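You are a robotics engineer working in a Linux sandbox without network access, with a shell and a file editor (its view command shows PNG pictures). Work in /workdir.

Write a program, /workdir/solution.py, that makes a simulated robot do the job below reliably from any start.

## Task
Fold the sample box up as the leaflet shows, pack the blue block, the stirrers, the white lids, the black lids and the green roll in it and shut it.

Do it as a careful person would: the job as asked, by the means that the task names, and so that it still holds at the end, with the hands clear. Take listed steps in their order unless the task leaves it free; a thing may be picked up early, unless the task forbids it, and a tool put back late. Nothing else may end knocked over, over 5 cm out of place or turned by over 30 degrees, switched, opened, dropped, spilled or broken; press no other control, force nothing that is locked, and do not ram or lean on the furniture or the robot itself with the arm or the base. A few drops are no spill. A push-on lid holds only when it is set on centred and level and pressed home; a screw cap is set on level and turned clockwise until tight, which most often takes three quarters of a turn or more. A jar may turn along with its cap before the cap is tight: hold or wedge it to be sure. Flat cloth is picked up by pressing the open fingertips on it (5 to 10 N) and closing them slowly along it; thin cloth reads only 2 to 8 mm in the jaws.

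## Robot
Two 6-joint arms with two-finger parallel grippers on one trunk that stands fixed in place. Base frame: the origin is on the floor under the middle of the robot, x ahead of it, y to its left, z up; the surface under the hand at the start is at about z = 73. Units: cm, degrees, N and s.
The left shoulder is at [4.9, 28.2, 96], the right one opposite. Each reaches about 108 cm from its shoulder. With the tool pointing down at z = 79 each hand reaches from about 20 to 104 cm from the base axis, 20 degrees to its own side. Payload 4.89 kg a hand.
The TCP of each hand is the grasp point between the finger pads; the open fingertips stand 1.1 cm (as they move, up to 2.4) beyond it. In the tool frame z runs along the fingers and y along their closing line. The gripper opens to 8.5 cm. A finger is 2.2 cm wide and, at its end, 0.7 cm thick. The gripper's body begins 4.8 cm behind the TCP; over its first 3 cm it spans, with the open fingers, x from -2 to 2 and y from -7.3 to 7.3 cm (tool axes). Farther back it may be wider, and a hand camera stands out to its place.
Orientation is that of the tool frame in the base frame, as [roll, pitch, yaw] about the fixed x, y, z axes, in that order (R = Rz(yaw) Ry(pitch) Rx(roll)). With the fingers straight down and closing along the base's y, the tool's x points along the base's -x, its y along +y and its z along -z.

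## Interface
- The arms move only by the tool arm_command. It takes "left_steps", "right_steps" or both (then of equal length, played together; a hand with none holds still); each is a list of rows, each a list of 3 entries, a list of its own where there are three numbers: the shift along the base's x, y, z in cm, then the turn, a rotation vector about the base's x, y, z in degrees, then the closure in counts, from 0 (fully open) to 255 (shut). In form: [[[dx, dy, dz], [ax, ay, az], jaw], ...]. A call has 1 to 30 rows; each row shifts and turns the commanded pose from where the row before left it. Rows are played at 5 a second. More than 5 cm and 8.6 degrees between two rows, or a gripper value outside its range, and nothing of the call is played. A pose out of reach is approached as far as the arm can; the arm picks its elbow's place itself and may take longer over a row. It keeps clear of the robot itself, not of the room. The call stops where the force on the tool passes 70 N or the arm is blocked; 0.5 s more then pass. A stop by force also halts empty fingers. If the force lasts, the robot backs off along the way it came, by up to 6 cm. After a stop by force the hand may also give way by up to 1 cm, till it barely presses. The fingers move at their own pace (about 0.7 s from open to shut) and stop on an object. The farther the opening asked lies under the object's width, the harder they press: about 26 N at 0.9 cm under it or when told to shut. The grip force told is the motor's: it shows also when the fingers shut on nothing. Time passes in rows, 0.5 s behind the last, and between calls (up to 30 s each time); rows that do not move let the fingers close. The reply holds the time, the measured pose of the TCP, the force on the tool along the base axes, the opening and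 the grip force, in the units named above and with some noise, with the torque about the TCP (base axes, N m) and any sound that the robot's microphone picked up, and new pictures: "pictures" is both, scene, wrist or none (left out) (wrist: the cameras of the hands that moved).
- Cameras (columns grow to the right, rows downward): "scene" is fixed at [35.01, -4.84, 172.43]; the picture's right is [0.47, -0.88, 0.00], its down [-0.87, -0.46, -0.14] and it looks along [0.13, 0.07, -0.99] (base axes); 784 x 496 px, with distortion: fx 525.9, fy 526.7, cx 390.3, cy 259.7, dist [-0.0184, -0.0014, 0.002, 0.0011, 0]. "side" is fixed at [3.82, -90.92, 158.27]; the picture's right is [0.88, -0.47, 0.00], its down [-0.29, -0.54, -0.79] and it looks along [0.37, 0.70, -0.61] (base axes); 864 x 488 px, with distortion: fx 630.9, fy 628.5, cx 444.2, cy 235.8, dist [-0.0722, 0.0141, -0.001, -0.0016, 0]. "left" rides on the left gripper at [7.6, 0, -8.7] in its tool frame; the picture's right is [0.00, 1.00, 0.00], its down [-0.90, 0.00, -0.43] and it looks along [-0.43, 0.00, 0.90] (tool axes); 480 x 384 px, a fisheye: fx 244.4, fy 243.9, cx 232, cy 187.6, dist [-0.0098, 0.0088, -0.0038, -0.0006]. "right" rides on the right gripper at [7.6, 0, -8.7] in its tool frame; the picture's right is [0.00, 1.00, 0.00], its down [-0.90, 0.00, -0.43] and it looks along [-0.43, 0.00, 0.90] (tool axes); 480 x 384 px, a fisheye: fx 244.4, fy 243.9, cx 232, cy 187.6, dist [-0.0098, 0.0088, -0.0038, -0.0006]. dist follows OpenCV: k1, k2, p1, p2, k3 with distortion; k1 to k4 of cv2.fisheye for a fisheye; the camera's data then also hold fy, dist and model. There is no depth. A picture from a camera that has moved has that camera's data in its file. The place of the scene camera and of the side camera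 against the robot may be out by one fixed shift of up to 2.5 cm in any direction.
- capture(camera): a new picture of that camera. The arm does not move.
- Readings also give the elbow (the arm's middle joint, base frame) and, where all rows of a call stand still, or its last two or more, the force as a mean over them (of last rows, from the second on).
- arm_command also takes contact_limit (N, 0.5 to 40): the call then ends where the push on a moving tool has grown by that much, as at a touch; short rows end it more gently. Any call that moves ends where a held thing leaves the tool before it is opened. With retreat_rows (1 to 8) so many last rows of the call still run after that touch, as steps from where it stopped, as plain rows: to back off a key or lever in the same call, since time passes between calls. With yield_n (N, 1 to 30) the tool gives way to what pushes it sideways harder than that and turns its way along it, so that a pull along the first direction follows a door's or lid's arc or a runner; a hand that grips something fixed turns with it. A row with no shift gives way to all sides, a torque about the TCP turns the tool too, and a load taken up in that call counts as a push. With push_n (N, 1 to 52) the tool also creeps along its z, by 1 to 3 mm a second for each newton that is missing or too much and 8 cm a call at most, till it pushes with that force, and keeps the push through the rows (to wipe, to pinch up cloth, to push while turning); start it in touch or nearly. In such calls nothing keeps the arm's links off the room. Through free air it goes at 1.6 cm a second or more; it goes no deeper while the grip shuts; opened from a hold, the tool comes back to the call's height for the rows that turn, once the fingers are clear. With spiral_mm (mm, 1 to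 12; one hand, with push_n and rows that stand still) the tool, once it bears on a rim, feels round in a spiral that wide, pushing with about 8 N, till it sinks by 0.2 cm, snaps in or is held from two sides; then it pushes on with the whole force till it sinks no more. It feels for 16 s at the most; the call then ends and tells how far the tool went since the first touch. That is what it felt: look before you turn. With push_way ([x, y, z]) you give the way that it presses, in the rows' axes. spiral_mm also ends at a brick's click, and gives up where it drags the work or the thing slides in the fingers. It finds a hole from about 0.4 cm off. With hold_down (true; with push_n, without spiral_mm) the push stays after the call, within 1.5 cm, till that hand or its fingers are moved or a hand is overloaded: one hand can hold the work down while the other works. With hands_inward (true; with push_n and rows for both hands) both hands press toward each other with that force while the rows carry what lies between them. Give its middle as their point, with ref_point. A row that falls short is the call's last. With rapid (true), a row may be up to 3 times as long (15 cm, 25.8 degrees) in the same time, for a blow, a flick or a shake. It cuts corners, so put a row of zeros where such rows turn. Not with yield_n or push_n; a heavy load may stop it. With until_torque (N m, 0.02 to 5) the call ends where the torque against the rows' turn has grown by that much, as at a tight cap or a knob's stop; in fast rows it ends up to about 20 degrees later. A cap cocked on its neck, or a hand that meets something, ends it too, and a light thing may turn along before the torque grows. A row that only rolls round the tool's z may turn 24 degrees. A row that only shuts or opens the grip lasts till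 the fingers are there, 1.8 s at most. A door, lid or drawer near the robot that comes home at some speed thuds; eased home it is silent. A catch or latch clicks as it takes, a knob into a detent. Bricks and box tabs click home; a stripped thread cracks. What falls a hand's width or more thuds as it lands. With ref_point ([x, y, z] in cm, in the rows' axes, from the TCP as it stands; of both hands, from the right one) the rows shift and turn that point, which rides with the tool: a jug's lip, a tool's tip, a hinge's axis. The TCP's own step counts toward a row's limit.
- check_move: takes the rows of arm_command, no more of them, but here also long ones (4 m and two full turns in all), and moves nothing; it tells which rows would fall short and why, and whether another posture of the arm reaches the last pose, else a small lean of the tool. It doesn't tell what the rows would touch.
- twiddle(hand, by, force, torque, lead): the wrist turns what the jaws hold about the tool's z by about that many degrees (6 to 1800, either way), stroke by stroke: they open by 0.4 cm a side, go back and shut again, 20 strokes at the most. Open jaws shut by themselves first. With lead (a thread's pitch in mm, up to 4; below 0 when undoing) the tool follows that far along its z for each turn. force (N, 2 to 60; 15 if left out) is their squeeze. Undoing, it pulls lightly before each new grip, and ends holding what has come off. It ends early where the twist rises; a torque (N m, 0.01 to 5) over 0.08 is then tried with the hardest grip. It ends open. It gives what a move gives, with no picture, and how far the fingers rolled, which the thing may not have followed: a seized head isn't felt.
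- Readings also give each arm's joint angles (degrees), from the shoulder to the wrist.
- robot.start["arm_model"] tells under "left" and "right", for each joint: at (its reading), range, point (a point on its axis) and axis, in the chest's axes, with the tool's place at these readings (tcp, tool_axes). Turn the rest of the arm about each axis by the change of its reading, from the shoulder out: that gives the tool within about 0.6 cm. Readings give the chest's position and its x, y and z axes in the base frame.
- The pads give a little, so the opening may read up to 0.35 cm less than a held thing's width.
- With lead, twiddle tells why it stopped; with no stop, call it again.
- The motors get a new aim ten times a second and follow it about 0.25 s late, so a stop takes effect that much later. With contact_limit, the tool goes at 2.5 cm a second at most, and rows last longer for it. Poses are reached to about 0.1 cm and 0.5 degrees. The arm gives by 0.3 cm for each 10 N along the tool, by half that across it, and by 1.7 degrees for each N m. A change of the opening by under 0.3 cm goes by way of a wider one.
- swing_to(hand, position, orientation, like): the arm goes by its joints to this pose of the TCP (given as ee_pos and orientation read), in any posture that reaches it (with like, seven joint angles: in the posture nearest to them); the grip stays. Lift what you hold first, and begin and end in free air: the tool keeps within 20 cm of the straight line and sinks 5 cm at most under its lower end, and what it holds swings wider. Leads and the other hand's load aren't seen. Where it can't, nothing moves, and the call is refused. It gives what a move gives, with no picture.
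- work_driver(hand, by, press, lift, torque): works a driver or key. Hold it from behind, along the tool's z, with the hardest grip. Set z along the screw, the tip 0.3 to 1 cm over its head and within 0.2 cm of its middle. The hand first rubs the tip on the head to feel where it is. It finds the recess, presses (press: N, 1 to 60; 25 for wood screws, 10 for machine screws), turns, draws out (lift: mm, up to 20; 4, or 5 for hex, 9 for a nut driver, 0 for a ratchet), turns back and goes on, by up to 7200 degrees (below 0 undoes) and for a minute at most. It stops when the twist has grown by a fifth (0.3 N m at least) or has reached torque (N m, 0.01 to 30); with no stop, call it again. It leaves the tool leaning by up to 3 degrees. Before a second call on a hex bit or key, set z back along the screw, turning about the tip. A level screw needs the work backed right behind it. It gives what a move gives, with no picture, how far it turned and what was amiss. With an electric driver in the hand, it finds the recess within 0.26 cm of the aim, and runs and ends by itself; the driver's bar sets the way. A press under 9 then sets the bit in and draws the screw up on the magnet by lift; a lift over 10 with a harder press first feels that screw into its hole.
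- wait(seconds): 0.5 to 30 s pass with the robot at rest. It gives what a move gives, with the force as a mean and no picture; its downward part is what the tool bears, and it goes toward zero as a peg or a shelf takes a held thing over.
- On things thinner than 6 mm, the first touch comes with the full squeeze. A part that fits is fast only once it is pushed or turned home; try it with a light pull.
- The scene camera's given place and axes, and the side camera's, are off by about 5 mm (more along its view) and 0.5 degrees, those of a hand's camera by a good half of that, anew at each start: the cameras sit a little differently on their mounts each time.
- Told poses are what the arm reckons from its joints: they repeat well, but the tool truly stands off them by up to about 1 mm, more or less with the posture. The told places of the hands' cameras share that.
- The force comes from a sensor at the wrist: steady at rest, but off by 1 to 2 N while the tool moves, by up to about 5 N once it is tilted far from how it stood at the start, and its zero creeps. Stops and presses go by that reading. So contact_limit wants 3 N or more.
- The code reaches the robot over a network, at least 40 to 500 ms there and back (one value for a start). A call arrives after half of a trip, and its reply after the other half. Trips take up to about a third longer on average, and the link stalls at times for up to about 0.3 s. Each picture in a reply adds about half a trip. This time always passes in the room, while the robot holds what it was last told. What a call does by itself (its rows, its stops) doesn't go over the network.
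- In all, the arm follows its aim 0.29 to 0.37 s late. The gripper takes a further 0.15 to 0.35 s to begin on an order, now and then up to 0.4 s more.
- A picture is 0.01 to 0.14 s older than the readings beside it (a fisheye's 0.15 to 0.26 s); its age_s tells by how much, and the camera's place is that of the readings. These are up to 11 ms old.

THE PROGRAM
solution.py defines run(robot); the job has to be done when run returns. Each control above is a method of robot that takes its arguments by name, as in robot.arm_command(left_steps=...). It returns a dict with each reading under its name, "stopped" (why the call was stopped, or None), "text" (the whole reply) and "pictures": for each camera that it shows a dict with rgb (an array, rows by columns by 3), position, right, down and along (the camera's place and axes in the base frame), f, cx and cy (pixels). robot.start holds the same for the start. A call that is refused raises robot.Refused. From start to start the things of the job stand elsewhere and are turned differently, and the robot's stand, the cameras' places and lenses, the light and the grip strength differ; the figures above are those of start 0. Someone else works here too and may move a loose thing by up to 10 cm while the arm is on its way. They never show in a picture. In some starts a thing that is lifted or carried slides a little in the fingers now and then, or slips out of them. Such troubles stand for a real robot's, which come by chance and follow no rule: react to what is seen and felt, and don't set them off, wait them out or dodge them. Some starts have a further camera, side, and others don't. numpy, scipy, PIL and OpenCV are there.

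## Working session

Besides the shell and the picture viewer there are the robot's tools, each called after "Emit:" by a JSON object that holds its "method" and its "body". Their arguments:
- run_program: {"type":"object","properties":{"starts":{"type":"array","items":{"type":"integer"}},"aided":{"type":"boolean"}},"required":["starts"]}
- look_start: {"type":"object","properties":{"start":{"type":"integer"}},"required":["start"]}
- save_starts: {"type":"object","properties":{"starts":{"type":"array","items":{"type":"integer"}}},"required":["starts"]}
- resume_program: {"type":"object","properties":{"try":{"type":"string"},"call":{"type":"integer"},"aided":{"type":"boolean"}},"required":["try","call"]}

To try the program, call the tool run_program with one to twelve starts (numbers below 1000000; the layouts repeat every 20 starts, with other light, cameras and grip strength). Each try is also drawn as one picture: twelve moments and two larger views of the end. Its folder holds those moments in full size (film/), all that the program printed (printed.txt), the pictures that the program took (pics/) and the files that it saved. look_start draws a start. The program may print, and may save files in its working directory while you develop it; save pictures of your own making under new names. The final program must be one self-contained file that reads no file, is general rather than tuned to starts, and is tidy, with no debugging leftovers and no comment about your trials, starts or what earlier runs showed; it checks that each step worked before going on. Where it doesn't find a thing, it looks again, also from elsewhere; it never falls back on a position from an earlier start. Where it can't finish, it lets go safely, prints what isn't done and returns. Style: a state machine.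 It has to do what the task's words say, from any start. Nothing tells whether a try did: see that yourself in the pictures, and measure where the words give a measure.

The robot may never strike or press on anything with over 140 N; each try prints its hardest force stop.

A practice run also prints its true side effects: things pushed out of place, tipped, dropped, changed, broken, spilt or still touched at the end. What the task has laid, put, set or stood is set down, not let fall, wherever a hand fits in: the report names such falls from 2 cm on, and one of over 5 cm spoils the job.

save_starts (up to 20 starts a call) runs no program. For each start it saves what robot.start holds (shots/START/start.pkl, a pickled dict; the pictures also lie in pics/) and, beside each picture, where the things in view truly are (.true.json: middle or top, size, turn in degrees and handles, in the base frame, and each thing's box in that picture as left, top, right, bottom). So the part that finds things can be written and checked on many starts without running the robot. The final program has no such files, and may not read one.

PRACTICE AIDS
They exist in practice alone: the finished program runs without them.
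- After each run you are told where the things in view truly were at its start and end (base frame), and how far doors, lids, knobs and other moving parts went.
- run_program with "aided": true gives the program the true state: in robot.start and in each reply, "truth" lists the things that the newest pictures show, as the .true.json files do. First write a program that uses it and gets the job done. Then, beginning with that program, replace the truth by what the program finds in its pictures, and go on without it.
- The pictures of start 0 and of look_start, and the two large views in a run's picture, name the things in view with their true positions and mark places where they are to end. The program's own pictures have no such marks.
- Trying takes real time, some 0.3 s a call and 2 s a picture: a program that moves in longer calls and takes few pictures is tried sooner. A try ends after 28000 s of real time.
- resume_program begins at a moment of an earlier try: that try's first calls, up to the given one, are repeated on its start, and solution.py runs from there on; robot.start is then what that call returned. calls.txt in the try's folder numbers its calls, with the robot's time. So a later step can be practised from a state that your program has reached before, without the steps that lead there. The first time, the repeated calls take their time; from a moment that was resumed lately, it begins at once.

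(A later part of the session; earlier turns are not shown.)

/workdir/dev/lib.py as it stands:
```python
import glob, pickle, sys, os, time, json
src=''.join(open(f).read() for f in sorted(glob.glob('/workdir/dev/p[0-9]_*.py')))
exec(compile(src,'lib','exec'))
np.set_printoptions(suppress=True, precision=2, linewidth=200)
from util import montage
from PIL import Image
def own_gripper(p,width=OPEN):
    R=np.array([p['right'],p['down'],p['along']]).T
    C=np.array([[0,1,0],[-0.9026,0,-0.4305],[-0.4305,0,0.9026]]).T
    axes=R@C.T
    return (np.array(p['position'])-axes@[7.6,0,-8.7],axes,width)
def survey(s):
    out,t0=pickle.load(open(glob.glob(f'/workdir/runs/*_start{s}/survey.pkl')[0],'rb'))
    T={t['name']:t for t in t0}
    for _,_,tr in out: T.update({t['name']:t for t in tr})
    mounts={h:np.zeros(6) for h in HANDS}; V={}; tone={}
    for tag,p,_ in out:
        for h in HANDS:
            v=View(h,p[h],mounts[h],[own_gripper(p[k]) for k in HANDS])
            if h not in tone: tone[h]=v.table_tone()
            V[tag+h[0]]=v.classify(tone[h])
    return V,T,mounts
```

```bash
cd /workdir && cat dev/p5_find.py dev/p8_pack.py
```

```text
MOUNT_SPREAD = np.array([0.25, 0.25, 0.4, 0.3, 0.3, 0.3])
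LOOSE = np.array([2.0, 2.0, 5.0])
TIGHT = np.array([0.05, 0.05, 0.15])
CREASE_SPREAD = 2.0
Fit = namedtuple("Fit", "pose angles share")


def placed(points, poses):
    """Points of a thing on the table at each of the poses (x, y, yaw)."""
    poses = np.asarray(poses, float)[..., None, :]
    c, s = cos(poses[..., 2]), sin(poses[..., 2])
    u, v, z = np.asarray(points, float).T
    x, y = poses[..., 0] + c * u - s * v, poses[..., 1] + s * u + c * v
    return np.stack([x, y, np.broadcast_to(z + TABLE_Z, x.shape)], -1)


def pose_grid(middle, shift, step, spin, spin_step):
    shifts, spins = np.arange(-shift, shift + 1e-6, step), np.arange(-spin, spin + 1e-6, spin_step)
    return np.asarray(middle) + np.array(list(itertools.product(shifts, shifts, spins)))


def best_pose(score, around, shift, step, spin, spin_step):
    """Searches a grid of poses, then finer grids round the best of them."""
    poses = pose_grid(around, shift, step, spin, spin_step)
    for keep in (8, 1):
        scores = np.concatenate([score(part) for part in np.array_split(poses, len(poses) // 2000 + 1)])
        step, spin_step = step / 3, spin_step / 3
        poses = np.vstack([pose_grid(pose, 2 * step, step, 2 * spin_step * bool(spin), spin_step)
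                           for pose in poses[np.argsort(-scores)[:keep]]])
    scores = score(poses)
    return poses[scores.argmax()], scores.max()


def search_box(views, angles, around, shift, spin):
    """The pose at which card is seen on the box and none round it."""
    panels = folded(angles).values()
    on = np.vstack([panel.rim.mean(0) + part * (panel.rim[::every] - panel.rim.mean(0))
                    for panel in panels for part, every in ((0.8, 8), (0.4, 18))])
    ring = np.vstack([panel.rim + 1.5 * way for panel in panels
                      for way in (panel.out, panel.normal, -panel.normal)])[::5] * [1, 1, 0]
    rings = []
    for view in views:
        covered = cv2.dilate(view.mask_of(placed(panel.rim, around) for panel in panels), np.ones((5, 5)))
        rings.append(ring[view.read(covered, view.project(placed(ring, around))) == 0])

    def score(poses):
        return sum(view.vote("card", placed(on, poses)).mean(-1) - view.vote("card", placed(off, poses)).mean(-1)
                   for view, off in zip(views, rings))

    return best_pose(score, around, shift, 3.0, spin, 10.0)[0]


def rim_points(angles):
    """The points of all panels' rims in one array, with the way along the rim and the panel's normal at each."""
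    return np.hstack([[(rim + np.roll(rim, -1, 0)) / 2, np.cross(normal, out), np.broadcast_to(normal, rim.shape)]
                      for rim, out, normal in folded(angles).values()])


def outline_points(view, angles, pose):
    """Which rim points the view should show against the table, their offsets to the card's face and their ways out."""
    mask = view.mask_of(placed(panel.rim, pose) for panel in folded(angles).values())
    mask = cv2.morphologyEx(mask, cv2.MORPH_CLOSE, np.ones((7, 7)))
    camera = Frame(*pose[:2], TABLE_Z, pose[2]).to_local(view.position)
    rim, along, normal = rim_points(angles)
    offsets = MID * normal * np.sign(((camera - rim) * normal).sum(1, keepdims=True))
    pixels = view.project(placed(rim + offsets, pose))
    along = view.project(placed(rim + offsets + 0.1 * along, pose)) - pixels
    length = np.linalg.norm(along, axis=1, keepdims=True)
    out = along[:, ::-1] * [1, -1] / (length + 1e-9)
    out[view.read(mask, pixels + 4 * out) > 0.5] *= -1
    inner, near, far = (view.read(mask, pixels + k * out) for k in (-4, 2, 6))
    free = (inner > 0.5) & (near < 0.5) & (far < 0.5) & (length[:, 0] > 0.15)
    free &= np.min([view.read(view.clear, pixels + k * out) for k in (-6, 0, 6)], 0) > 0.99
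    return np.flatnonzero(free), offsets[free], out[free]


def find_edges(view, pixels, normals, reach, inside):
    """The pixels, within reach along the normals, at which a thing ends, and whether such an end was seen."""
    steps = np.arange(-reach - 5, reach + 5.1, 0.5)
    lines = pixels[:, None] + steps[:, None] * normals[:, None]
    lines = lines[:, :, None] + np.array([-1.5, 0, 1.5])[:, None] * (normals[:, ::-1] * [1, -1])[:, None, None]
    rgb, thing = view.read(view.rgb, lines).mean(2), view.read(inside, lines).mean(2)
    index = np.arange(10, len(steps) - 10)

    def mean(profile, offsets):
        return np.mean([profile[:, index + k] for k in offsets], 0)

    ends = ramp(mean(thing, range(-9, -2)) - mean(thing, range(3, 10)), 0.2, 0.7)
    step = np.linalg.norm(mean(rgb, (-1, -2, -3)) - mean(rgb, (1, 2, 3)), axis=-1) * ends
    best, rows = np.clip(step.argmax(1), 1, len(index) - 2), np.arange(len(pixels))
    before, peak, after = (step[rows, best + k] for k in (-1, 0, 1))
    fine = np.clip((after - before) / (4 * peak - 2 * before - 2 * after + 1e-6), -0.5, 0.5)
    edges = pixels + (steps[index[best]] + 0.5 * fine)[:, None] * normals
    return edges, (peak > 5) & (peak >= np.maximum(before, after))


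def settle_fit(misses, start, spread):
    """Least squares that pays little heed to large misses (pixels); the values keep near 0 by their spread."""
    values = np.array(start, float)
    for tolerance in (4.0, 2.0, 1.0, 1.0):
        miss = misses(values)
        slopes = np.array([(misses(values + 1e-3 * unit) - miss) / 1e-3 for unit in np.eye(len(values))]).T
        weights = 1 / (1 + (miss / tolerance) ** 2) ** 2
        normal = slopes.T @ (weights[:, None] * slopes) + np.diag(1 / spread ** 2)
        values -= np.linalg.solve(normal, slopes.T @ (weights * miss) + values / spread ** 2)
    return values


def fit_box(views, angles, pose, spread, calibrate=False):
    """Fits the box's outline to the views, by its pose and the creases that are neither flat nor locked."""
    loose = [name for name, angle in angles.items() if angle not in (0, 90)]
    mounts = {view.name: view.mount for view in views} if calibrate else {}
    spread = np.concatenate([spread, [CREASE_SPREAD] * len(loose)] + [MOUNT_SPREAD] * len(mounts))
    values = np.concatenate([np.zeros(3 + len(loose)), *mounts.values()])

    def shape(values):
        return {**angles, **{name: angles[name] + change for name, change in zip(loose, values[3:])}}

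    def misses(values):
        points = placed(rim_points(shape(values))[0], pose + values[:3])
        trial = dict(zip(mounts, values[3 + len(loose):].reshape(-1, 6)))
        return np.concatenate([((view.project(points[index] + offsets, trial.get(view.name)) - edges) * normals).sum(1)
                               for view, index, offsets, normals, edges in marks])

    for reach in (10, 5, 3):
        marks, wanted, now = [], 0, pose + values[:3]
        points = placed(rim_points(shape(values))[0], now)
        for view in views:
            index, offsets, normals = outline_points(view, shape(values), now)
            offsets = offsets @ rot_z(now[2]).T
            edges, seen = find_edges(view, view.project(points[index] + offsets), normals, reach, view.maps["card"])
            marks.append((view, index[seen], offsets[seen], normals[seen], edges[seen]))
            wanted += len(index)
        values = settle_fit(misses, values, spread)
        for mount, value in zip(mounts.values(), values[3 + len(loose):].reshape(-1, 6)):
            mount[:] = value
    return Fit(pose + values[:3], shape(values), np.sum(abs(misses(values)) < 2.0) / max(wanted, 20))


def crease_range(views, angles, pose, name):
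    """The least and the greatest angle of a crease at which the box covers the card that is seen."""
    trials = np.arange(-40 if name.endswith("ear") else 0, 121, 2)
    scores = np.zeros(len(trials))
    votes = [(2 * view.maps["card"] - 1) * view.clear for view in views]
    for k, angle in enumerate(trials):
        rims = [placed(panel.rim, pose) for panel in folded({**angles, name: angle}).values()]
        scores[k] = sum((view.mask_of(rims) * vote).sum() for view, vote in zip(views, votes))
    likely = trials[scores >= scores.max() - 25 - 0.04 * np.ptp(scores)]
    return likely.min(), likely.max()


def search_item(view, item, around, shift, level, taken):
    """The likeliest pose of an item at this level, away from the places taken, and how well it matches, up to 1."""
    ring = item.outline(0.9, level + item.height / 2)[0][::2]

    def score(poses):
        marks = [view.vote(colour, placed(points + [0, 0, level], poses)).mean(-1) for colour, points in item.marks]
        beside = placed(ring, poses)
        ends = np.minimum(1, 0.4 - view.vote(item.marks[0][0], beside).mean(-1))
        stands = np.minimum(1, 0.6 + view.vote("ground", beside).mean(-1))
        crowded = sum(np.linalg.norm(poses[:, :2] - place, axis=1) < 2.0 for place in taken)
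        return (np.min([*marks, ends, stands], 0) + np.mean([*marks, ends, stands], 0)) / 2 - crowded

    return best_pose(score, (*around[:2], 0), shift, 0.9, 0 if item.round else 90, 30.0)


def fit_item(view, item, pose, level):
    """Fits the item's pose to its outline: that of its foot on the camera's side and that of its top elsewhere."""
    pose, values, (points, out) = np.array(pose, float), np.zeros(3), item.outline(0.0, level)
    inside = np.max([1 - view.maps["ground"]] + [view.maps[colour] for colour, _ in item.marks], 0)
    far = ((view.position - placed(points, pose)) * (placed(points + out, pose) - placed(points, pose))).sum(1) < 0
    rim = points + np.outer(far, [0, 0, item.height])

    def pixels_of(points, values):
        return view.project(placed(points, pose + values))

    def misses(values):
        return ((pixels_of(rim, values) - edges) * normals).sum(1)[seen]

    for reach in (7, 3):
        pixels = pixels_of(rim, values)
        along = pixels_of(rim + 0.1 * np.cross([0, 0, 1], out), values) - pixels
        normals = along[:, ::-1] * [1, -1] / np.linalg.norm(along, axis=1, keepdims=True)
        normals *= np.sign(((pixels_of(rim + 0.1 * out, values) - pixels) * normals).sum(1))[:, None]
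        edges, seen = find_edges(view, pixels, normals, reach, inside)
        seen &= view.read(view.clear, pixels + 4 * normals) > 0.99
        values = settle_fit(misses, values, np.array([0.2, 0.2, 0.01 if item.round else 5.0]))
    return pose + values


GRIP_Z = 0.5  # the fingertips above the foot of a held item
CARRY_LOW = 2.6
CARRY_HIGH = 5.6
FREE_FLOOR = np.array([[-6.4, -9.0], [7.1, 9.0]])  # clear of where the flap and the wings come down
WITHIN_WALLS = np.array([[-6.8, -9.5], [7.2, 9.5]])
Grip = namedtuple("Grip", "heading lean gap")


def clearance(points, tcp, axes, width):
    """The least distance of the points from the gripper and its camera; below 0 within them."""
    camera = np.array([[2, -2.6, -12], [10, 2.6, -6.5]])
    return min(block_distance((points - tcp) @ axes, block).min() for block in gripper_blocks(width) + [camera])


def is_inside(scene, item):
    return item.pose is not None and block_distance(scene.local_outline(item).T, FREE_FLOOR).max() < 0.3


def is_at_slot(scene, item):
    shift = scene.box.to_local([*item.pose[:2], 0])[:2] - item.slot[:2]
    turned = 0 if item.round else scene.pose[2] + item.slot[2] - item.pose[2]
    return np.linalg.norm(shift) + abs(sin(turned)) * item.length / 4 < 1.0


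def free_slot(scene, item):
    """The pose near the item's slot at which it and the fingers keep clear of the walls and of what is packed."""
    def hand(spots):
        return [[x, sign * (item.width / 2 + y), 0] for x, y in spots for sign in (1, -1)]

    poses = pose_grid(item.slot, 1.2, 0.15, 18 if item.round else 6, 6)
    body = placed(item.outline()[0], poses)
    fingers = placed(hand(itertools.product((-PAD_HALF, 0, PAD_HALF), (0, 1.1))), poses)
    knuckles = placed(hand([(-1.35, 2.65), (1.35, 2.65)]), poses)
    gaps = [-block_distance(body[..., :2], FREE_FLOOR), -block_distance(knuckles[..., :2], WITHIN_WALLS)]
    points = scene.box.to_base(np.hstack([body, fingers]))
    gaps += [other.distance(Frame(*other.pose[:2], 0, other.pose[2]).to_local(points)) for other in scene.others(item)]
    room = np.minimum(np.hstack(gaps).min(1), 0.5)
    return poses[np.argmax(room - 0.3 * np.linalg.norm((poses - item.slot) * [1, 1, 0.03], axis=1))]


class Carrier:
    """Takes one item up across its width and sets it down elsewhere. A hand's pose is its x, y and camera heading."""

    def __init__(self, rig, item):
        self.rig, self.scene, self.arms, self.item = rig, rig.scene, rig.arms, item
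        self.side = 1 if self.scene.box.to_local([*item.pose[:2], 0])[1] > 0 else -1
        self.hand = rig.hand(self.side)
        self.lean = 0.0
        self.squeeze = item.width - 1.0

    def frame(self, pose):
        return Frame(*pose[:2], self.scene.level, pose[2])

    def way(self, foot, width, step=4.0, rest=0, back=0.0):
        """The waypoint, in the hand's own level frame, at which the item's foot is at this height."""
        return Way([-back, 0, foot + GRIP_Z], facing(0, self.lean), width, step, rest=rest)

    def go(self, pose, *ways, **options):
        self.rig.play(self.frame(pose), {self.hand: list(ways)}, **options)

    def foot(self):
        return self.arms.tip(self.hand)[2] - self.scene.level - GRIP_Z

    def holds(self):
        return abs(self.arms.opening(self.hand) - self.item.width + 0.05) < 0.6

    def check_hold(self):
        if not self.holds():
            raise Failed(f"the hand has no hold on the {self.item.name}")

    def strain(self, pose, way):
        """How awkward a pose is for the arm."""
        frame = self.frame(pose)
        tcp, axes = frame.to_base(way.tcp), frame.axes @ way.axes
        return abs(self.arms.roll(self.hand, tcp, axes)) / 300 + 10 * abs(self.arms.eased(self.hand, tcp, axes) - axes).max()

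    def choose_grip(self):
        """Of the grips that the arm can reach, the one with most room round the fingers: its pose and opening."""
        item, scene = self.item, self.scene
        obstacles, level = scene.obstacles(item), scene.level_at(item.pose)
        headings = range(0, 360, 15) if item.round else (item.pose[2], item.pose[2] + 180)
        costs = {}
        for grip in itertools.starmap(Grip, itertools.product(headings, (0, 9, -9), (2.4, 1.5, 0.9))):
            pose, width, self.lean = (*item.pose[:2], grip.heading), item.width + grip.gap, grip.lean
            frame, way = self.frame(pose), self.way(level, width)
            room = clearance(obstacles, frame.to_base(way.tcp), frame.axes @ way.axes, width)
            landing = frame.to_base([[x, sign * (width / 2 + 0.6), 1.0] for x in (-1, 0, 1) for sign in (1, -1)])
            costs[grip] = (self.strain(pose, way) + abs(grip.lean) / 15 - 0.3 * grip.gap - 4 * min(room, 0.5)
                           - 0.5 * scene.bare(landing, scene.views).mean())
        for grip in sorted(costs, key=costs.get)[:12]:
            pose, self.lean = np.array([*item.pose[:2], grip.heading]), grip.lean
            if self.arms.reaches(self.frame(pose), self.hand, [self.way(HIGH, OPEN), self.way(level, OPEN)]):
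                return pose, item.width + grip.gap
        raise Failed(f"the hand can't reach the {item.name}")

    def approach(self):
        """Brings the camera over the item and looks at it until it stays where it was seen."""
        rig, item = self.rig, self.item
        rig.park(-self.side)
        for _ in range(3):
            pose = self.choose_grip()[0]
            self.go(pose, rig.above(self.hand, self.frame(pose)), self.way(HIGH, OPEN, 4.8, back=4.5),
                    self.way(8.5, OPEN, rest=2, back=4.5))
            self.scene.take([self.hand])
            if not self.scene.follow_item(item):
                item.pose = None
                raise Failed(f"no sight of the {item.name}")
            if np.linalg.norm(item.pose[:2] - pose[:2]) < 2.0:
                return
        raise Failed(f"something keeps moving the {item.name}")

    def take_up(self):
        level = self.scene.level_at(self.item.pose)
        pose, width = self.choose_grip()
        self.go(pose, self.way(8.5, width, rest=1), self.way(5.0 if level else 2.5, width, 2.5))
        self.go(pose, self.way(level, width), contact_limit=8)
        if self.foot() > level + 0.4:
            raise Failed(f"the fingers met something beside the {self.item.name}")
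        self.go(pose, self.way(level, self.squeeze, rest=4))
        self.check_hold()
        return pose

    def set_down(self, pose):
        """Lowers the item until it bears on what is under it, and lets go."""
        level, width = self.scene.level_at(pose), self.item.width + 0.7
        self.go(pose, self.way(level - 0.15, self.squeeze), carrying=True, contact_limit=10)
        self.check_hold()
        foot = max(self.foot(), level)
        if foot > level + 1.0:
            raise Failed(f"something lies under the {self.item.name}")
        self.go(pose, self.way(foot, width, rest=4), self.way(2.5, width, 1.2), self.way(8, width, 3.0))
        self.item.pose = np.array(pose)

    def carry(self, path):
        """Takes the held item along a path of (pose, height) and sets it down, or else back where it came from."""
        passed = []
        try:
            for pose, height in path:
                self.go(pose, self.way(height, self.squeeze, 2.5), carrying=True)
                self.check_hold()
                passed.append((pose, height))
            self.set_down(path[-1][0])
        except Failed:
            if self.holds():
                self.rig.go(self.side, self.rig.rise(self.side, CARRY_HIGH + GRIP_Z), carrying=True)
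                for pose, height in reversed(passed):
                    self.go(pose, self.way(height, self.squeeze, 2.5), carrying=True)
                self.set_down(path[0][0])
            raise

    def put_into_slot(self):
        """Carries the item low to the box's side, lifts it over the wall and sets it in."""
        item, box = self.item, self.scene.box
        item.slot = free_slot(self.scene, item)
        origin, place = self.take_up(), box.to_base([*item.slot[:2], 0])[:2]
        target = min([(*place, box.yaw + item.slot[2] + half_turn) for half_turn in (0, 180)],
                     key=lambda pose: self.strain(pose, self.way(0, OPEN)))
        u, v, _ = box.to_local([*origin[:2], 0])
        gate = box.to_base([np.clip(u, -5, 5), 17.5 * self.side, 0])[:2]
        if abs(v) > 14:
            path = [(origin, CARRY_LOW), ((*gate, origin[2]), CARRY_LOW), ((*gate, target[2]), CARRY_LOW),
                    ((*gate, target[2]), CARRY_HIGH)]
        else:
            path = [(origin, CARRY_HIGH)]
        self.carry(path + [(target, CARRY_HIGH)])

    def put_aside(self, place):
        origin = self.take_up()
        self.carry([(origin, CARRY_LOW), ((*place, origin[2]), CARRY_LOW)])


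def in_zones(u, v, zones):
    """Whether an outline, along the last axis, reaches into one of the zones (least u, greatest u, half width)."""
    return np.any([(low < u) & (u < high) & (abs(v) < half) for low, high, half in zones], (0, -1))


def move_aside(rig, item, zones):
    """Sets an item on the nearest bare place of the table that lies outside the zones."""
    scene, carrier = rig.scene, Carrier(rig, item)
    carrier.approach()
    poses = pose_grid(item.pose, 18, 1.0, 0, 1)
    u, v, _ = np.moveaxis(scene.box.to_local(placed(item.outline(1.2)[0], poses)), -1, 0)
    points = placed(np.vstack([item.outline(margin)[0] for margin in (-1.0, 0.5, 2.2)]), poses)
    own = (abs(carrier.frame(item.pose).to_local(points)[..., :2]) < np.array([item.length, item.width]) / 2 + 1.5).all(-1)
    free = (own | scene.bare(points, scene.wide_views + scene.views)).mean(-1) > 0.97
    free &= ~in_zones(u, v, zones) & (poses[:, 0] > 28) & (v.mean(-1) * carrier.side > 0)
    if not free.any():
        raise Failed(f"there is no free place for the {item.name}")
    carrier.put_aside(min(poses[free, :2], key=lambda place: np.linalg.norm(place - item.pose[:2])))
```

```bash
cd /workdir && for s in 4 13 10 17; do echo "--- $s"; grep -n "lift the lid" runs/028_start$s/log.txt | head -3; done; ./S 028_start10 262 300; ls runs/028_start10 | tr '\n' ' '
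```

```text
--- 4
425:== FOLD lift the lid (after call 281, cpu 16)
437:== CHECK_FOLD lift the lid (after call 291, cpu 16)
448:== FOLD lift the lid (after call 294, cpu 17)
--- 13
465:== FOLD lift the lid (after call 310, cpu 19)
477:== CHECK_FOLD lift the lid (after call 320, cpu 19)
488:== FOLD lift the lid (after call 323, cpu 20)
--- 10
408:== FOLD lift the lid (after call 268, cpu 16)
420:== CHECK_FOLD lift the lid (after call 278, cpu 16)
431:== FOLD lift the lid (after call 281, cpu 17)
--- 17
467:== FOLD lift the lid (after call 314, cpu 17)
479:== CHECK_FOLD lift the lid (after call 324, cpu 17)
490:== FOLD lift the lid (after call 327, cpu 18)
  [262] t=528.5 | L 4.32,-3.27,8.58 F0,-0,0 w5.20 
== CHECK_PACK pack the green roll (after call 262, cpu 15)
  [263] t=532.8 | L 5.07,7.49,16.17 F0,-0,0 | R 4.99,-7.53,15.86 F0,-0,1 
  [264] SEE left box[39.2, 6.3, 73.1] yaw-1.0 RBE=85 LBE=91 WT=90 IW=89 BW=3
  [265] SEE right box[39.2, 6.3, 73.1] yaw-1.0 RBE=85 LBE=91 WT=90 IW=89 BW=3
    fit T [39.17  6.5  -1.86] share 0.90 err [-0.03  0.2  -0.86] BW=4 RW=93 LW=91 FLAP=71
  [266] t=535.1 | L -0.02,25.94,18.98 F1,0,0 
  [267] t=539.2 | R 5.29,0.03,10.00 F0,0,1 
  [268] SEE right box[39.2, 6.3, 73.1] yaw-1.0 RS=89 LS=89 LFE=90 RBE=85 LBE=91 FW=89 WT=90 IW=89 BW=3
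    spot blue block r1.8 seen [37.26  5.97 14.99] err [0.16 0.07] -0 at [-1.89 -0.59] 17
    spot stirrers r1.8 seen [38.15 11.48 39.76] err [ 0.15 -0.12] 7 at [-1.18  4.94] 42
    spot white lids r1.8 seen [38.41  0.78 -0.  ] err [ 0.11 -0.02] at [-0.57 -5.74] 2
    spot black lids r1.8 seen [43.07  9.59  0.  ] err [-0.23 -0.01] at [3.79 3.22] 2
    spot green roll r1.8 seen [43.34  3.16 -0.  ] err [0.04 0.16] at [ 4.27 -3.2 ] 2
== FOLD lift the lid (after call 268, cpu 16)
  [269] t=543.7 | L 22.54,9.09,15.53 F0,-0,0 | R -2.60,-9.56,6.54 F0,0,1 w3.47 
  [270] t=545.8 cl | R -2.61,-9.57,3.08 F0,0,1 w3.47 
  [271] t=548.1 | R -2.61,-9.57,2.98 F1,-0,1 w0.28 
  [272] SEE left box[39.3, 6.6, 73.1] yaw-2.0 RS=89 RFE=90 RBE=85 FW=89 WT=90 IW=89 BW=4 FLAP=75 LW=90
    fit T [39.23  6.65 -1.58] share 0.85 err [-0.07  0.05  0.42] BW=4 RW=92 LW=92 FLAP=71
  [273] t=550.4 | L 20.93,9.11,6.18 F-0,-0,1 w4.00 
  [274] t=552.9 cl | L 20.12,9.12,1.74 F0,-1,0 w4.00 
  [275] t=560.2 | L 18.13,9.09,7.08 F0,0,0 w2.99 
  [276] t=561.9 | L 16.45,9.14,12.84 F0,1,0 w2.99 
  [277] t=564.0 | L 16.38,9.18,15.88 F1,-0,0 w6.00 
  [278] t=566.8 | R -2.85,-9.69,16.05 F0,0,0 w2.99 
== CHECK_FOLD lift the lid (after call 278, cpu 16)
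  [279] t=570.5 | L 19.92,7.49,15.93 F0,-0,-0 | R 19.95,-7.42,16.01 F-0,0,0 
  [280] SEE left box[39.3, 6.6, 73.1] yaw-2.0 RS=90 LS=89 RBE=87 LBE=91 BW=10 FLAP=75 RW=91 LW=90
  [281] SEE right box[39.3, 6.6, 73.1] yaw-2.0 RS=90 LS=89 RBE=87 LBE=91 BW=10 FLAP=75 RW=91 LW=90
    fit T [39.24  6.7  -1.73] share 0.92 err [-0.06  0.1   0.27] BW=12 RW=92 LW=92 FLAP=72
    fit T [39.22  6.7  -1.78] share 0.89 err [-0.08  0.1   0.22] BW=10 RW=92 LW=92 FLAP=72
    crease BW 2..18
    fit T [39.25  6.72 -1.84] share 0.92 err [-0.05  0.12  0.16] BW=11 RW=92 LW=92 FLAP=72
    fit T [39.23  6.72 -1.85] share 0.89 err [-0.07  0.12  0.15] BW=10 RW=92 LW=92 FLAP=72
    crease BW 2..18
    fit T [39.24  6.72 -1.85] share 0.90 err [-0.06  0.12  0.15] BW=10 RW=92 LW=92 FLAP=72
== FOLD lift the lid (after call 281, cpu 17)
  [282] t=575.3 | L 20.15,9.09,17.50 F1,-0,0 | R -2.51,-9.57,6.50 F0,1,1 w3.52 
  [283] t=577.4 cl | R -2.52,-9.55,3.05 F0,0,1 w3.52 
  [284] t=579.7 | R -2.51,-9.58,3.04 F-0,0,1 w0.28 
  [285] SEE left box[39.3, 6.8, 73.2] yaw-2.0 RS=90 RFE=90 RBE=87 FW=89 WT=90 IW=89 BW=10 FLAP=75 LW=90
    fit T [39.24  6.83 -1.54] share 0.81 err [-0.06  0.03  0.46] BW=11 RW=91 LW=92 FLAP=73
  [286] t=581.9 | L 19.96,9.06,8.03 F1,-0,0 w4.00 
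  [287] t=584.5 cl | L 19.86,9.10,3.55 F0,-0,1 w4.00 
  [288] t=591.7 | L 18.23,9.07,7.09 F0,1,1 w2.99 
  [289] t=593.4 | L 16.61,9.06,12.88 F0,0,0 w2.99 
  [290] t=595.5 | L 16.64,9.04,15.94 F0,1,-0 w6.00 
  [291] t=598.6 | R -2.63,-9.61,16.02 F-0,-0,-0 w2.99 
== CHECK_FOLD lift the lid (after call 291, cpu 17)
  [292] t=602.4 | L 20.09,7.48,15.96 F1,-0,0 | R 19.91,-7.50,15.92 F0,-0,1 
  [293] SEE left box[39.3, 6.8, 73.1] yaw-2.0 RS=90 LS=89 RBE=88 LBE=91 BW=10 FLAP=75 RW=91 LW=90
  [294] SEE right box[39.3, 6.8, 73.1] yaw-2.0 RS=90 LS=89 RBE=88 LBE=91 BW=10 FLAP=75 RW=91 LW=90
    fit T [39.26  6.91 -1.84] share 0.92 err [-0.04  0.11  0.16] BW=12 RW=92 LW=92 FLAP=73
    fit T [39.25  6.91 -1.9 ] share 0.92 err [-0.05  0.11  0.1 ] BW=10 RW=92 LW=92 FLAP=73
    crease BW 2..18
    fit T [39.26  6.94 -2.06] share 0.93 err [-0.04  0.14 -0.06] BW=11 RW=92 LW=92 FLAP=73
    fit T [39.25  6.94 -2.06] share 0.93 err [-0.05  0.14 -0.06] BW=10 RW=92 LW=92 FLAP=73
    crease BW 2..18
    fit T [39.26  6.94 -2.07] share 0.93 err [-0.04  0.14 -0.07] BW=10 RW=92 LW=91 FLAP=73
== FOLD lift the lid (after call 294, cpu 18)
  [295] t=607.9 | L 20.33,9.10,17.53 F1,-0,0 | R -2.50,-9.64,6.48 F0,0,1 w3.56 
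  [296] t=610.0 cl | R -2.49,-9.62,2.98 F0,-0,0 w3.56 
  [297] t=612.3 | R -2.52,-9.66,2.96 F0,0,0 w0.28 
  [298] SEE left box[39.3, 6.9, 73.1] yaw-2.0 RS=90 RFE=90 RBE=88 FW=89 WT=90 IW=89 BW=10 FLAP=75 LW=90
    fit T [39.26  7.02 -1.78] share 0.82 err [-0.04  0.12  0.22] BW=11 RW=91 LW=92 FLAP=74
  [299] t=614.5 | L 19.89,9.08,8.07 F1,0,0 w4.00 
  [300] t=617.0 cl | L 19.79,9.13,3.63 F0,-0,0 w4.00 
calls.txt film film.png log.txt pics printed.txt solution.py state_006.pkl state_018.pkl state_030.pkl state_039.pkl state_048.pkl state_060.pkl state_073.pkl state_082.pkl state_091.pkl state_101.pkl state_114.pkl state_123.pkl state_136.pkl state_150.pkl state_163.pkl state_184.pkl state_205.pkl state_226.pkl state_247.pkl state_268.pkl state_281.pkl state_294.pkl state_307.pkl state_320.pkl take_003.pkl take_006.pkl take_010.pkl take_018.pkl take_022.pkl take_030.pkl take_034.pkl take_039.pkl take_043.pkl take_048.pkl take_052.pkl take_060.pkl take_064.pkl take_073.pkl take_077.pkl take_082.pkl take_086.pkl take_091.pkl take_095.pkl take_101.pkl take_105.pkl take_114.pkl take_118.pkl take_123.pkl take_127.pkl take_136.pkl take_140.pkl take_150.pkl take_154.pkl take_163.pkl take_167.pkl take_181.pkl take_184.pkl take_188.pkl take_202.pkl take_205.pkl take_209.pkl take_223.pkl take_226.pkl take_230.pkl take_244.pkl take_247.pkl take_251.pkl take_265.pkl take_268.pkl take_272.pkl take_281.pkl take_285.pkl take_294.pkl take_298.pkl take_307.pkl take_311.pkl take_320.pkl 
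```

```bash
cd /workdir && grep -n -i "lid" dev/old_fold.py | head -40; cat dev/lib2.py | head -60
```

```text
158:        """Takes a lid wing as a handle and swings the back wall up against the ears."""
180:    def shut_lid(self, side):
189:        def on_lid(a, r=12.0, **how):
206:        self.go(side, *[on_lid(a) for a in range(85, 39, -9)])
208:        self.go(side, *[on_lid(a, step=1.0) for a in (32, 24)])
210:        self.go(side, *[on_lid(a, step=0.6) for a in (16, 8)])
217:        self.go(side, on_lid(0, step=0.5), on_lid(-2.5, step=0.3, rest=5))
219:        self.go(side, on_lid(4, step=0.5), self.rise(side, 12))
from lib import *
def load(run, n):
    d = pickle.load(open(glob.glob(f'/workdir/runs/{run}/take_{n:03d}.pkl')[0], 'rb'))
    d['views'] = [View(h, p, d['mounts'][h], d['grippers']).classify(d['tones'][h]) for h, p in d['pictures'].items()]
    return d
TN={'lid flap':'flap','right lid wing':'right wing','left lid wing':'left wing'}
def true_angles(d):
    return {TN.get(k[11:],k[11:]): t['now'] for k,t in d['truth'].items() if k.startswith('sample box ') and 'now' in t}
def true_pose(d):
    b=d['truth']['sample box']; return np.array([*b['centre'][:2], wrap(b['yaw']+90)])
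def overlay(view, angles, pose, scale=2, firm_only=False, colour=(255,0,255)):
    im = cv2.resize(np.ascontiguousarray(view.picture['rgb']), None, fx=scale, fy=scale, interpolation=cv2.INTER_CUBIC)
    im[cv2.resize(view.clear, None, fx=scale, fy=scale) < 0.5] //= 2
    if angles is not None:
      for name, p in folded(angles).items():
        pts = (view.project(placed(p.rim, pose)) + 0.5) * scale - 0.5
        cv2.polylines(im, [(pts*16).round().astype(np.int32)], True, colour, 1, cv2.LINE_AA, 4)
    return im
def sheet(ims, path, cols=2):
    h=max(i.shape[0] for i in ims); w=max(i.shape[1] for i in ims); rows=(len(ims)+cols-1)//cols
    S=np.zeros((rows*h,cols*w,3),np.uint8)
    for k,i in enumerate(ims):
        if i.ndim==2: i=np.repeat((np.clip(i,0,1)*255).astype(np.uint8)[...,None],3,2)
        S[k//cols*h:k//cols*h+i.shape[0],k%cols*w:k%cols*w+i.shape[1]]=i
    Image.fromarray(S).save(path)
```

```bash
cd /workdir && ls runs | tail -8; ./S 029_start1 70 120; ./S 030_start7 70 120
```

```text
028_start1
028_start10
028_start13
028_start17
028_start4
028_start7
029_start1
030_start7
  [76] SEE left box[39.6, 1.0, 73.1] yaw2.0 RS=81 LS=81 RFE=86 LFE=83 RBE=-32 LBE=-33 FW=24
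  [77] SEE right box[39.6, 1.0, 73.1] yaw2.0 RS=81 LS=81 RFE=86 LFE=83 RBE=-32 LBE=-33 FW=24
== FOLD roll the front wall over (after call 77, cpu 1)
  [78] t=150.6 | L 3.54,1.49,5.53 F0,-0,0 | R -15.10,-2.12,16.02 F-0,0,-0 
  [79] t=153.2 cl | L 3.52,1.50,0.74 F-0,1,0 
  [80] t=154.8 press | L 3.53,1.48,0.51 F-9,2,28 
  [81] SEE right box[39.6, 1.0, 73.1] yaw2.0 RS=81 LS=81 RFE=86 LFE=83 RBE=-32 LBE=-33 FW=24
    fit T [39.5   1.    2.55] share 0.92 err [-0.1   0.    0.55] RS=82 LS=82 FW=24
  [82] t=161.0 | l 28N | R -12.56,-2.01,8.86 F-2,0,-0  :: box[39.6, 1.0, 73.1] yaw2.0 RS=81 LS=81 RFE=89 LFE=89 LBE=-33 FW=89 WT=6 IW=5
  [83] SEE right box[39.6, 1.0, 73.1] yaw2.0 RS=81 LS=81 RFE=89 LFE=89 LBE=-33 FW=89 WT=6 IW=5
  [84] t=162.2 | l 29N | R -10.49,-2.00,8.51 F-4,-1,0  :: box[39.6, 1.0, 73.1] yaw2.0 RS=81 LS=81 RFE=106 LFE=107 LBE=-33 FW=93 WT=13 IW=11
  [85] SEE right box[39.6, 1.0, 73.1] yaw2.0 RS=81 LS=81 RFE=106 LFE=107 LBE=-33 FW=93 WT=13 IW=11
  [86] t=163.4 | l 28N | R -8.76,-1.99,7.40 F-2,0,4  :: box[39.6, 1.0, 73.1] yaw2.0 RS=81 LS=81 RFE=107 LFE=108 LBE=-33 FW=93 WT=31 IW=14
  [87] SEE right box[39.6, 1.0, 73.1] yaw2.0 RS=81 LS=81 RFE=107 LFE=108 LBE=-33 FW=93 WT=31 IW=14
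  [88] t=164.7 | l 31N | R -8.02,-1.94,5.79 F0,-1,8 w8.60  :: box[39.6, 1.0, 73.1] yaw2.0 RS=82 LS=82 RFE=105 LFE=105 LBE=-33 FW=92 WT=58 IW=14
  [89] SEE right box[39.6, 1.0, 73.1] yaw2.0 RS=82 LS=82 RFE=105 LFE=105 LBE=-33 FW=92 WT=58 IW=14
  [90] t=166.1 | l 31N | R -8.17,-1.94,3.84 F0,-1,5 w8.60  :: box[39.6, 1.0, 73.1] yaw2.0 RS=92 LS=90 RFE=96 LFE=93 LBE=-33 FW=91 WT=97 IW=11
  [91] SEE right box[39.6, 1.0, 73.1] yaw2.0 RS=92 LS=90 RFE=96 LFE=93 LBE=-33 FW=91 WT=97 IW=11
  [92] t=168.0 | l 31N | R -7.08,-1.95,3.53 F1,-0,6 w6.72  :: box[39.6, 1.0, 73.1] yaw2.0 RS=92 LS=90 RFE=95 LFE=92 LBE=-33 FW=90 WT=97 IW=16
  [93] SEE right box[39.6, 1.0, 73.1] yaw2.0 RS=92 LS=90 RFE=95 LFE=92 LBE=-33 FW=90 WT=97 IW=16
  [94] t=169.6 | l 31N | R -5.85,-1.93,3.10 F1,-1,5 w4.20  :: box[39.6, 1.0, 73.1] yaw2.0 RS=92 LS=90 RFE=94 LFE=90 LBE=-33 FW=90 WT=98 IW=25
  [95] SEE right box[39.6, 1.0, 73.1] yaw2.0 RS=92 LS=90 RFE=94 LFE=90 LBE=-33 FW=90 WT=98 IW=25
  [96] t=171.8 | l 31N | R -5.83,-1.92,1.05 F3,0,7 w4.48  :: box[39.6, 1.0, 73.1] yaw2.0 RS=92 LS=90 RFE=91 LFE=90 LBE=-33 FW=90 WT=98 IW=58
  [97] SEE right box[39.6, 1.0, 73.1] yaw2.0 RS=92 LS=90 RFE=91 LFE=90 LBE=-33 FW=90 WT=98 IW=58
  [98] t=173.7 | l 31N | R -5.97,-1.92,1.24 F8,1,6 w4.24  :: box[39.6, 1.0, 73.1] yaw2.0 LBE=-33 FW=89 WT=98 IW=61
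  [99] SEE right box[39.6, 1.0, 73.1] yaw2.0 LBE=-33 FW=89 WT=98 IW=61
  [100] t=175.6 | l 31N | R -6.13,-1.92,1.63 F13,-2,14 w3.77  :: box[39.6, 1.0, 73.1] yaw2.0 LBE=-33 FW=89 WT=97 IW=61
  [101] SEE right box[39.6, 1.0, 73.1] yaw2.0 LBE=-33 FW=89 WT=97 IW=61
  [102] t=177.2 | l 30N | R -6.74,-1.93,2.41 F-12,-2,10 w1.83 stopped in row 5 (right hand): the held thing left the tool :: box[39.7, 1.0, 73.1] yaw2.0 LBE=-33 FW=89 WT=95 IW=64
  [103] t=178.1 | l 30N | R -6.74,-1.93,2.40 F-6,-5,39 w1.83  :: box[39.7, 1.0, 73.1] yaw2.0 LBE=-33 FW=89 WT=95 IW=64
  [104] SEE right box[39.7, 1.0, 73.1] yaw2.0 LBE=-33 FW=89 WT=95 IW=64
== END t=178.1 calls 104 cpu 1
  [78] SEE left box[66.7, -0.5, 73.1] yaw-179.0 RS=80 LS=80 RFE=84 LFE=83 RBE=-30 LBE=-30
  [79] SEE right box[66.7, -0.5, 73.1] yaw-179.0 RS=80 LS=80 RFE=84 LFE=83 RBE=-30 LBE=-30
== FOLD roll the front wall over (after call 79, cpu 1)
  [80] t=159.0 | L -15.01,-2.03,15.99 F1,0,-0 | R 3.52,1.61,5.53 F0,-0,-0 
  [81] t=161.6 cl | R 3.52,1.62,0.75 F0,-0,0 
  [82] t=163.1 press | R 3.49,1.62,0.52 F7,5,29 
  [83] SEE left box[66.7, -0.5, 73.1] yaw-179.0 RS=80 LS=80 RFE=84 LFE=83 RBE=-30 LBE=-30 FW=28
    fit T [  66.69   -0.52 -179.06] share 0.77 err [-0.01 -0.02 -0.06] RS=79 LS=80 FW=27
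  [84] t=169.3 | L -12.59,-1.97,8.90 F-1,-0,-0 | r 29N  :: box[66.8, -0.5, 73.1] yaw-179.0 LBE=-30 FW=90 WT=6 IW=5
  [85] SEE left box[66.8, -0.5, 73.1] yaw-179.0 LBE=-30 FW=90 WT=6 IW=5
  [86] t=170.5 | L -10.44,-2.00,8.60 F-2,-0,-0 | r 29N  :: box[66.8, -0.5, 73.1] yaw-179.0 RS=80 LS=80 RFE=107 LFE=107 LBE=-30 FW=93 WT=13 IW=12
  [87] SEE left box[66.8, -0.5, 73.1] yaw-179.0 RS=80 LS=80 RFE=107 LFE=107 LBE=-30 FW=93 WT=13 IW=12
  [88] t=171.8 | L -8.85,-1.97,7.40 F-1,1,3 w8.60 | r 29N  :: box[66.8, -0.5, 73.1] yaw-179.0 RS=80 LS=80 RFE=107 LFE=107 LBE=-30 FW=93 WT=32 IW=14
  [89] SEE left box[66.8, -0.5, 73.1] yaw-179.0 RS=80 LS=80 RFE=107 LFE=107 LBE=-30 FW=93 WT=32 IW=14
  [90] t=173.1 | L -8.21,-1.92,5.79 F1,1,7 w8.64 | r 28N  :: box[66.8, -0.5, 73.1] yaw-179.0 RS=81 LS=81 RFE=106 LFE=106 LBE=-30 FW=92 WT=57 IW=14
  [91] SEE left box[66.8, -0.5, 73.1] yaw-179.0 RS=82 LS=81 RFE=106 LFE=106 LBE=-30 FW=92 WT=58 IW=14
  [92] t=174.6 | L -8.25,-1.91,3.82 F1,-0,5 w8.64 | r 29N  :: box[66.8, -0.5, 73.1] yaw-179.0 RS=91 LS=91 RFE=98 LFE=98 LBE=-30 FW=91 WT=93 IW=12
  [93] SEE left box[66.8, -0.5, 73.1] yaw-179.0 RS=91 LS=91 RFE=98 LFE=98 LBE=-30 FW=91 WT=93 IW=12
  [94] t=176.4 | L -7.21,-1.93,3.49 F2,0,5 w6.68 | r 28N  :: box[66.8, -0.5, 73.1] yaw-179.0 RS=90 LS=90 RFE=91 LFE=90 LBE=-30 FW=90 WT=98 IW=14
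  [95] SEE left box[66.8, -0.5, 73.1] yaw-179.0 LBE=-30 FW=90 WT=98 IW=14
  [96] t=178.1 | L -6.02,-1.95,3.07 F1,0,5 w4.20 | r 28N  :: box[66.8, -0.5, 73.1] yaw-179.0 LBE=-30 FW=90 WT=98 IW=24
  [97] SEE left box[66.8, -0.5, 73.1] yaw-179.0 LBE=-30 FW=90 WT=98 IW=24
  [98] t=180.6 | L -6.13,-1.93,1.04 F0,-1,6 w4.20 | r 28N  :: box[66.8, -0.5, 73.1] yaw-179.0 LBE=-30 FW=90 WT=98 IW=58
  [99] SEE left box[66.8, -0.5, 73.1] yaw-179.0 LBE=-30 FW=90 WT=98 IW=58
  [100] t=182.7 | L -6.43,-1.96,0.97 F2,-1,0 w3.12 | r 31N stopped in row 2 (left hand): the held thing left the tool :: box[66.8, -0.5, 73.1] yaw-179.0 LBE=-30 FW=88 WT=96 IW=54
  [101] t=183.6 | L -6.54,-1.97,0.95 F-0,-0,4 w2.80 | r 30N  :: box[66.8, -0.5, 73.1] yaw-179.0 LBE=-30 FW=89 WT=97 IW=57
  [102] SEE left box[66.8, -0.5, 73.1] yaw-179.0 LBE=-30 FW=89 WT=97 IW=57
  [103] t=185.5 | L -6.81,-1.98,0.96 F3,0,4 w2.28 | r 30N  :: box[66.8, -0.5, 73.1] yaw-179.0 LBE=-30 FW=89 WT=92 IW=69
  [104] SEE left box[66.8, -0.5, 73.1] yaw-179.0 LBE=-30 FW=89 WT=92 IW=69
  [105] t=187.6 | L -7.45,-1.99,1.08 F-3,2,-4 w0.92 | r 31N  :: box[66.8, -0.5, 73.1] yaw-179.0 LBE=-30 FW=90 WT=71 IW=109
  [106] SEE left box[66.8, -0.5, 73.1] yaw-179.0 LBE=-30 FW=90 WT=71 IW=109
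== END t=187.6 calls 106 cpu 1
```

```bash
cd /workdir && ls runs/029_start1/pics | head -30; python3 -c "
import sys; sys.path.insert(0,'dev')
from PIL import Image
import glob
fs=sorted(glob.glob('runs/029_start1/pics/*right.png'))
print(fs)
fs=fs[-9:]
S=Image.new('RGB',(480*3,384*3))
for k,f in enumerate(fs): S.paste(Image.open(f),(k%3*480,k//3*384))
S.save('pics/a.png')"
```

```text
098_right.json
098_right.png
099_left.json
099_left.png
100_right.json
100_right.png
105_right.json
105_right.png
107_right.json
107_right.png
109_right.json
109_right.png
112_right.json
112_right.png
114_right.json
114_right.png
116_right.json
116_right.png
118_right.json
118_right.png
120_right.json
120_right.png
122_right.json
122_right.png
125_right.json
125_right.png
127_right.json
127_right.png
130_right.json
130_right.png
['runs/029_start1/pics/098_right.png', 'runs/029_start1/pics/100_right.png', 'runs/029_start1/pics/105_right.png', 'runs/029_start1/pics/107_right.png', 'runs/029_start1/pics/109_right.png', 'runs/029_start1/pics/112_right.png', 'runs/029_start1/pics/114_right.png', 'runs/029_start1/pics/116_right.png', 'runs/029_start1/pics/118_right.png', 'runs/029_start1/pics/120_right.png', 'runs/029_start1/pics/122_right.png', 'runs/029_start1/pics/125_right.png', 'runs/029_start1/pics/127_right.png', 'runs/029_start1/pics/130_right.png']
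```

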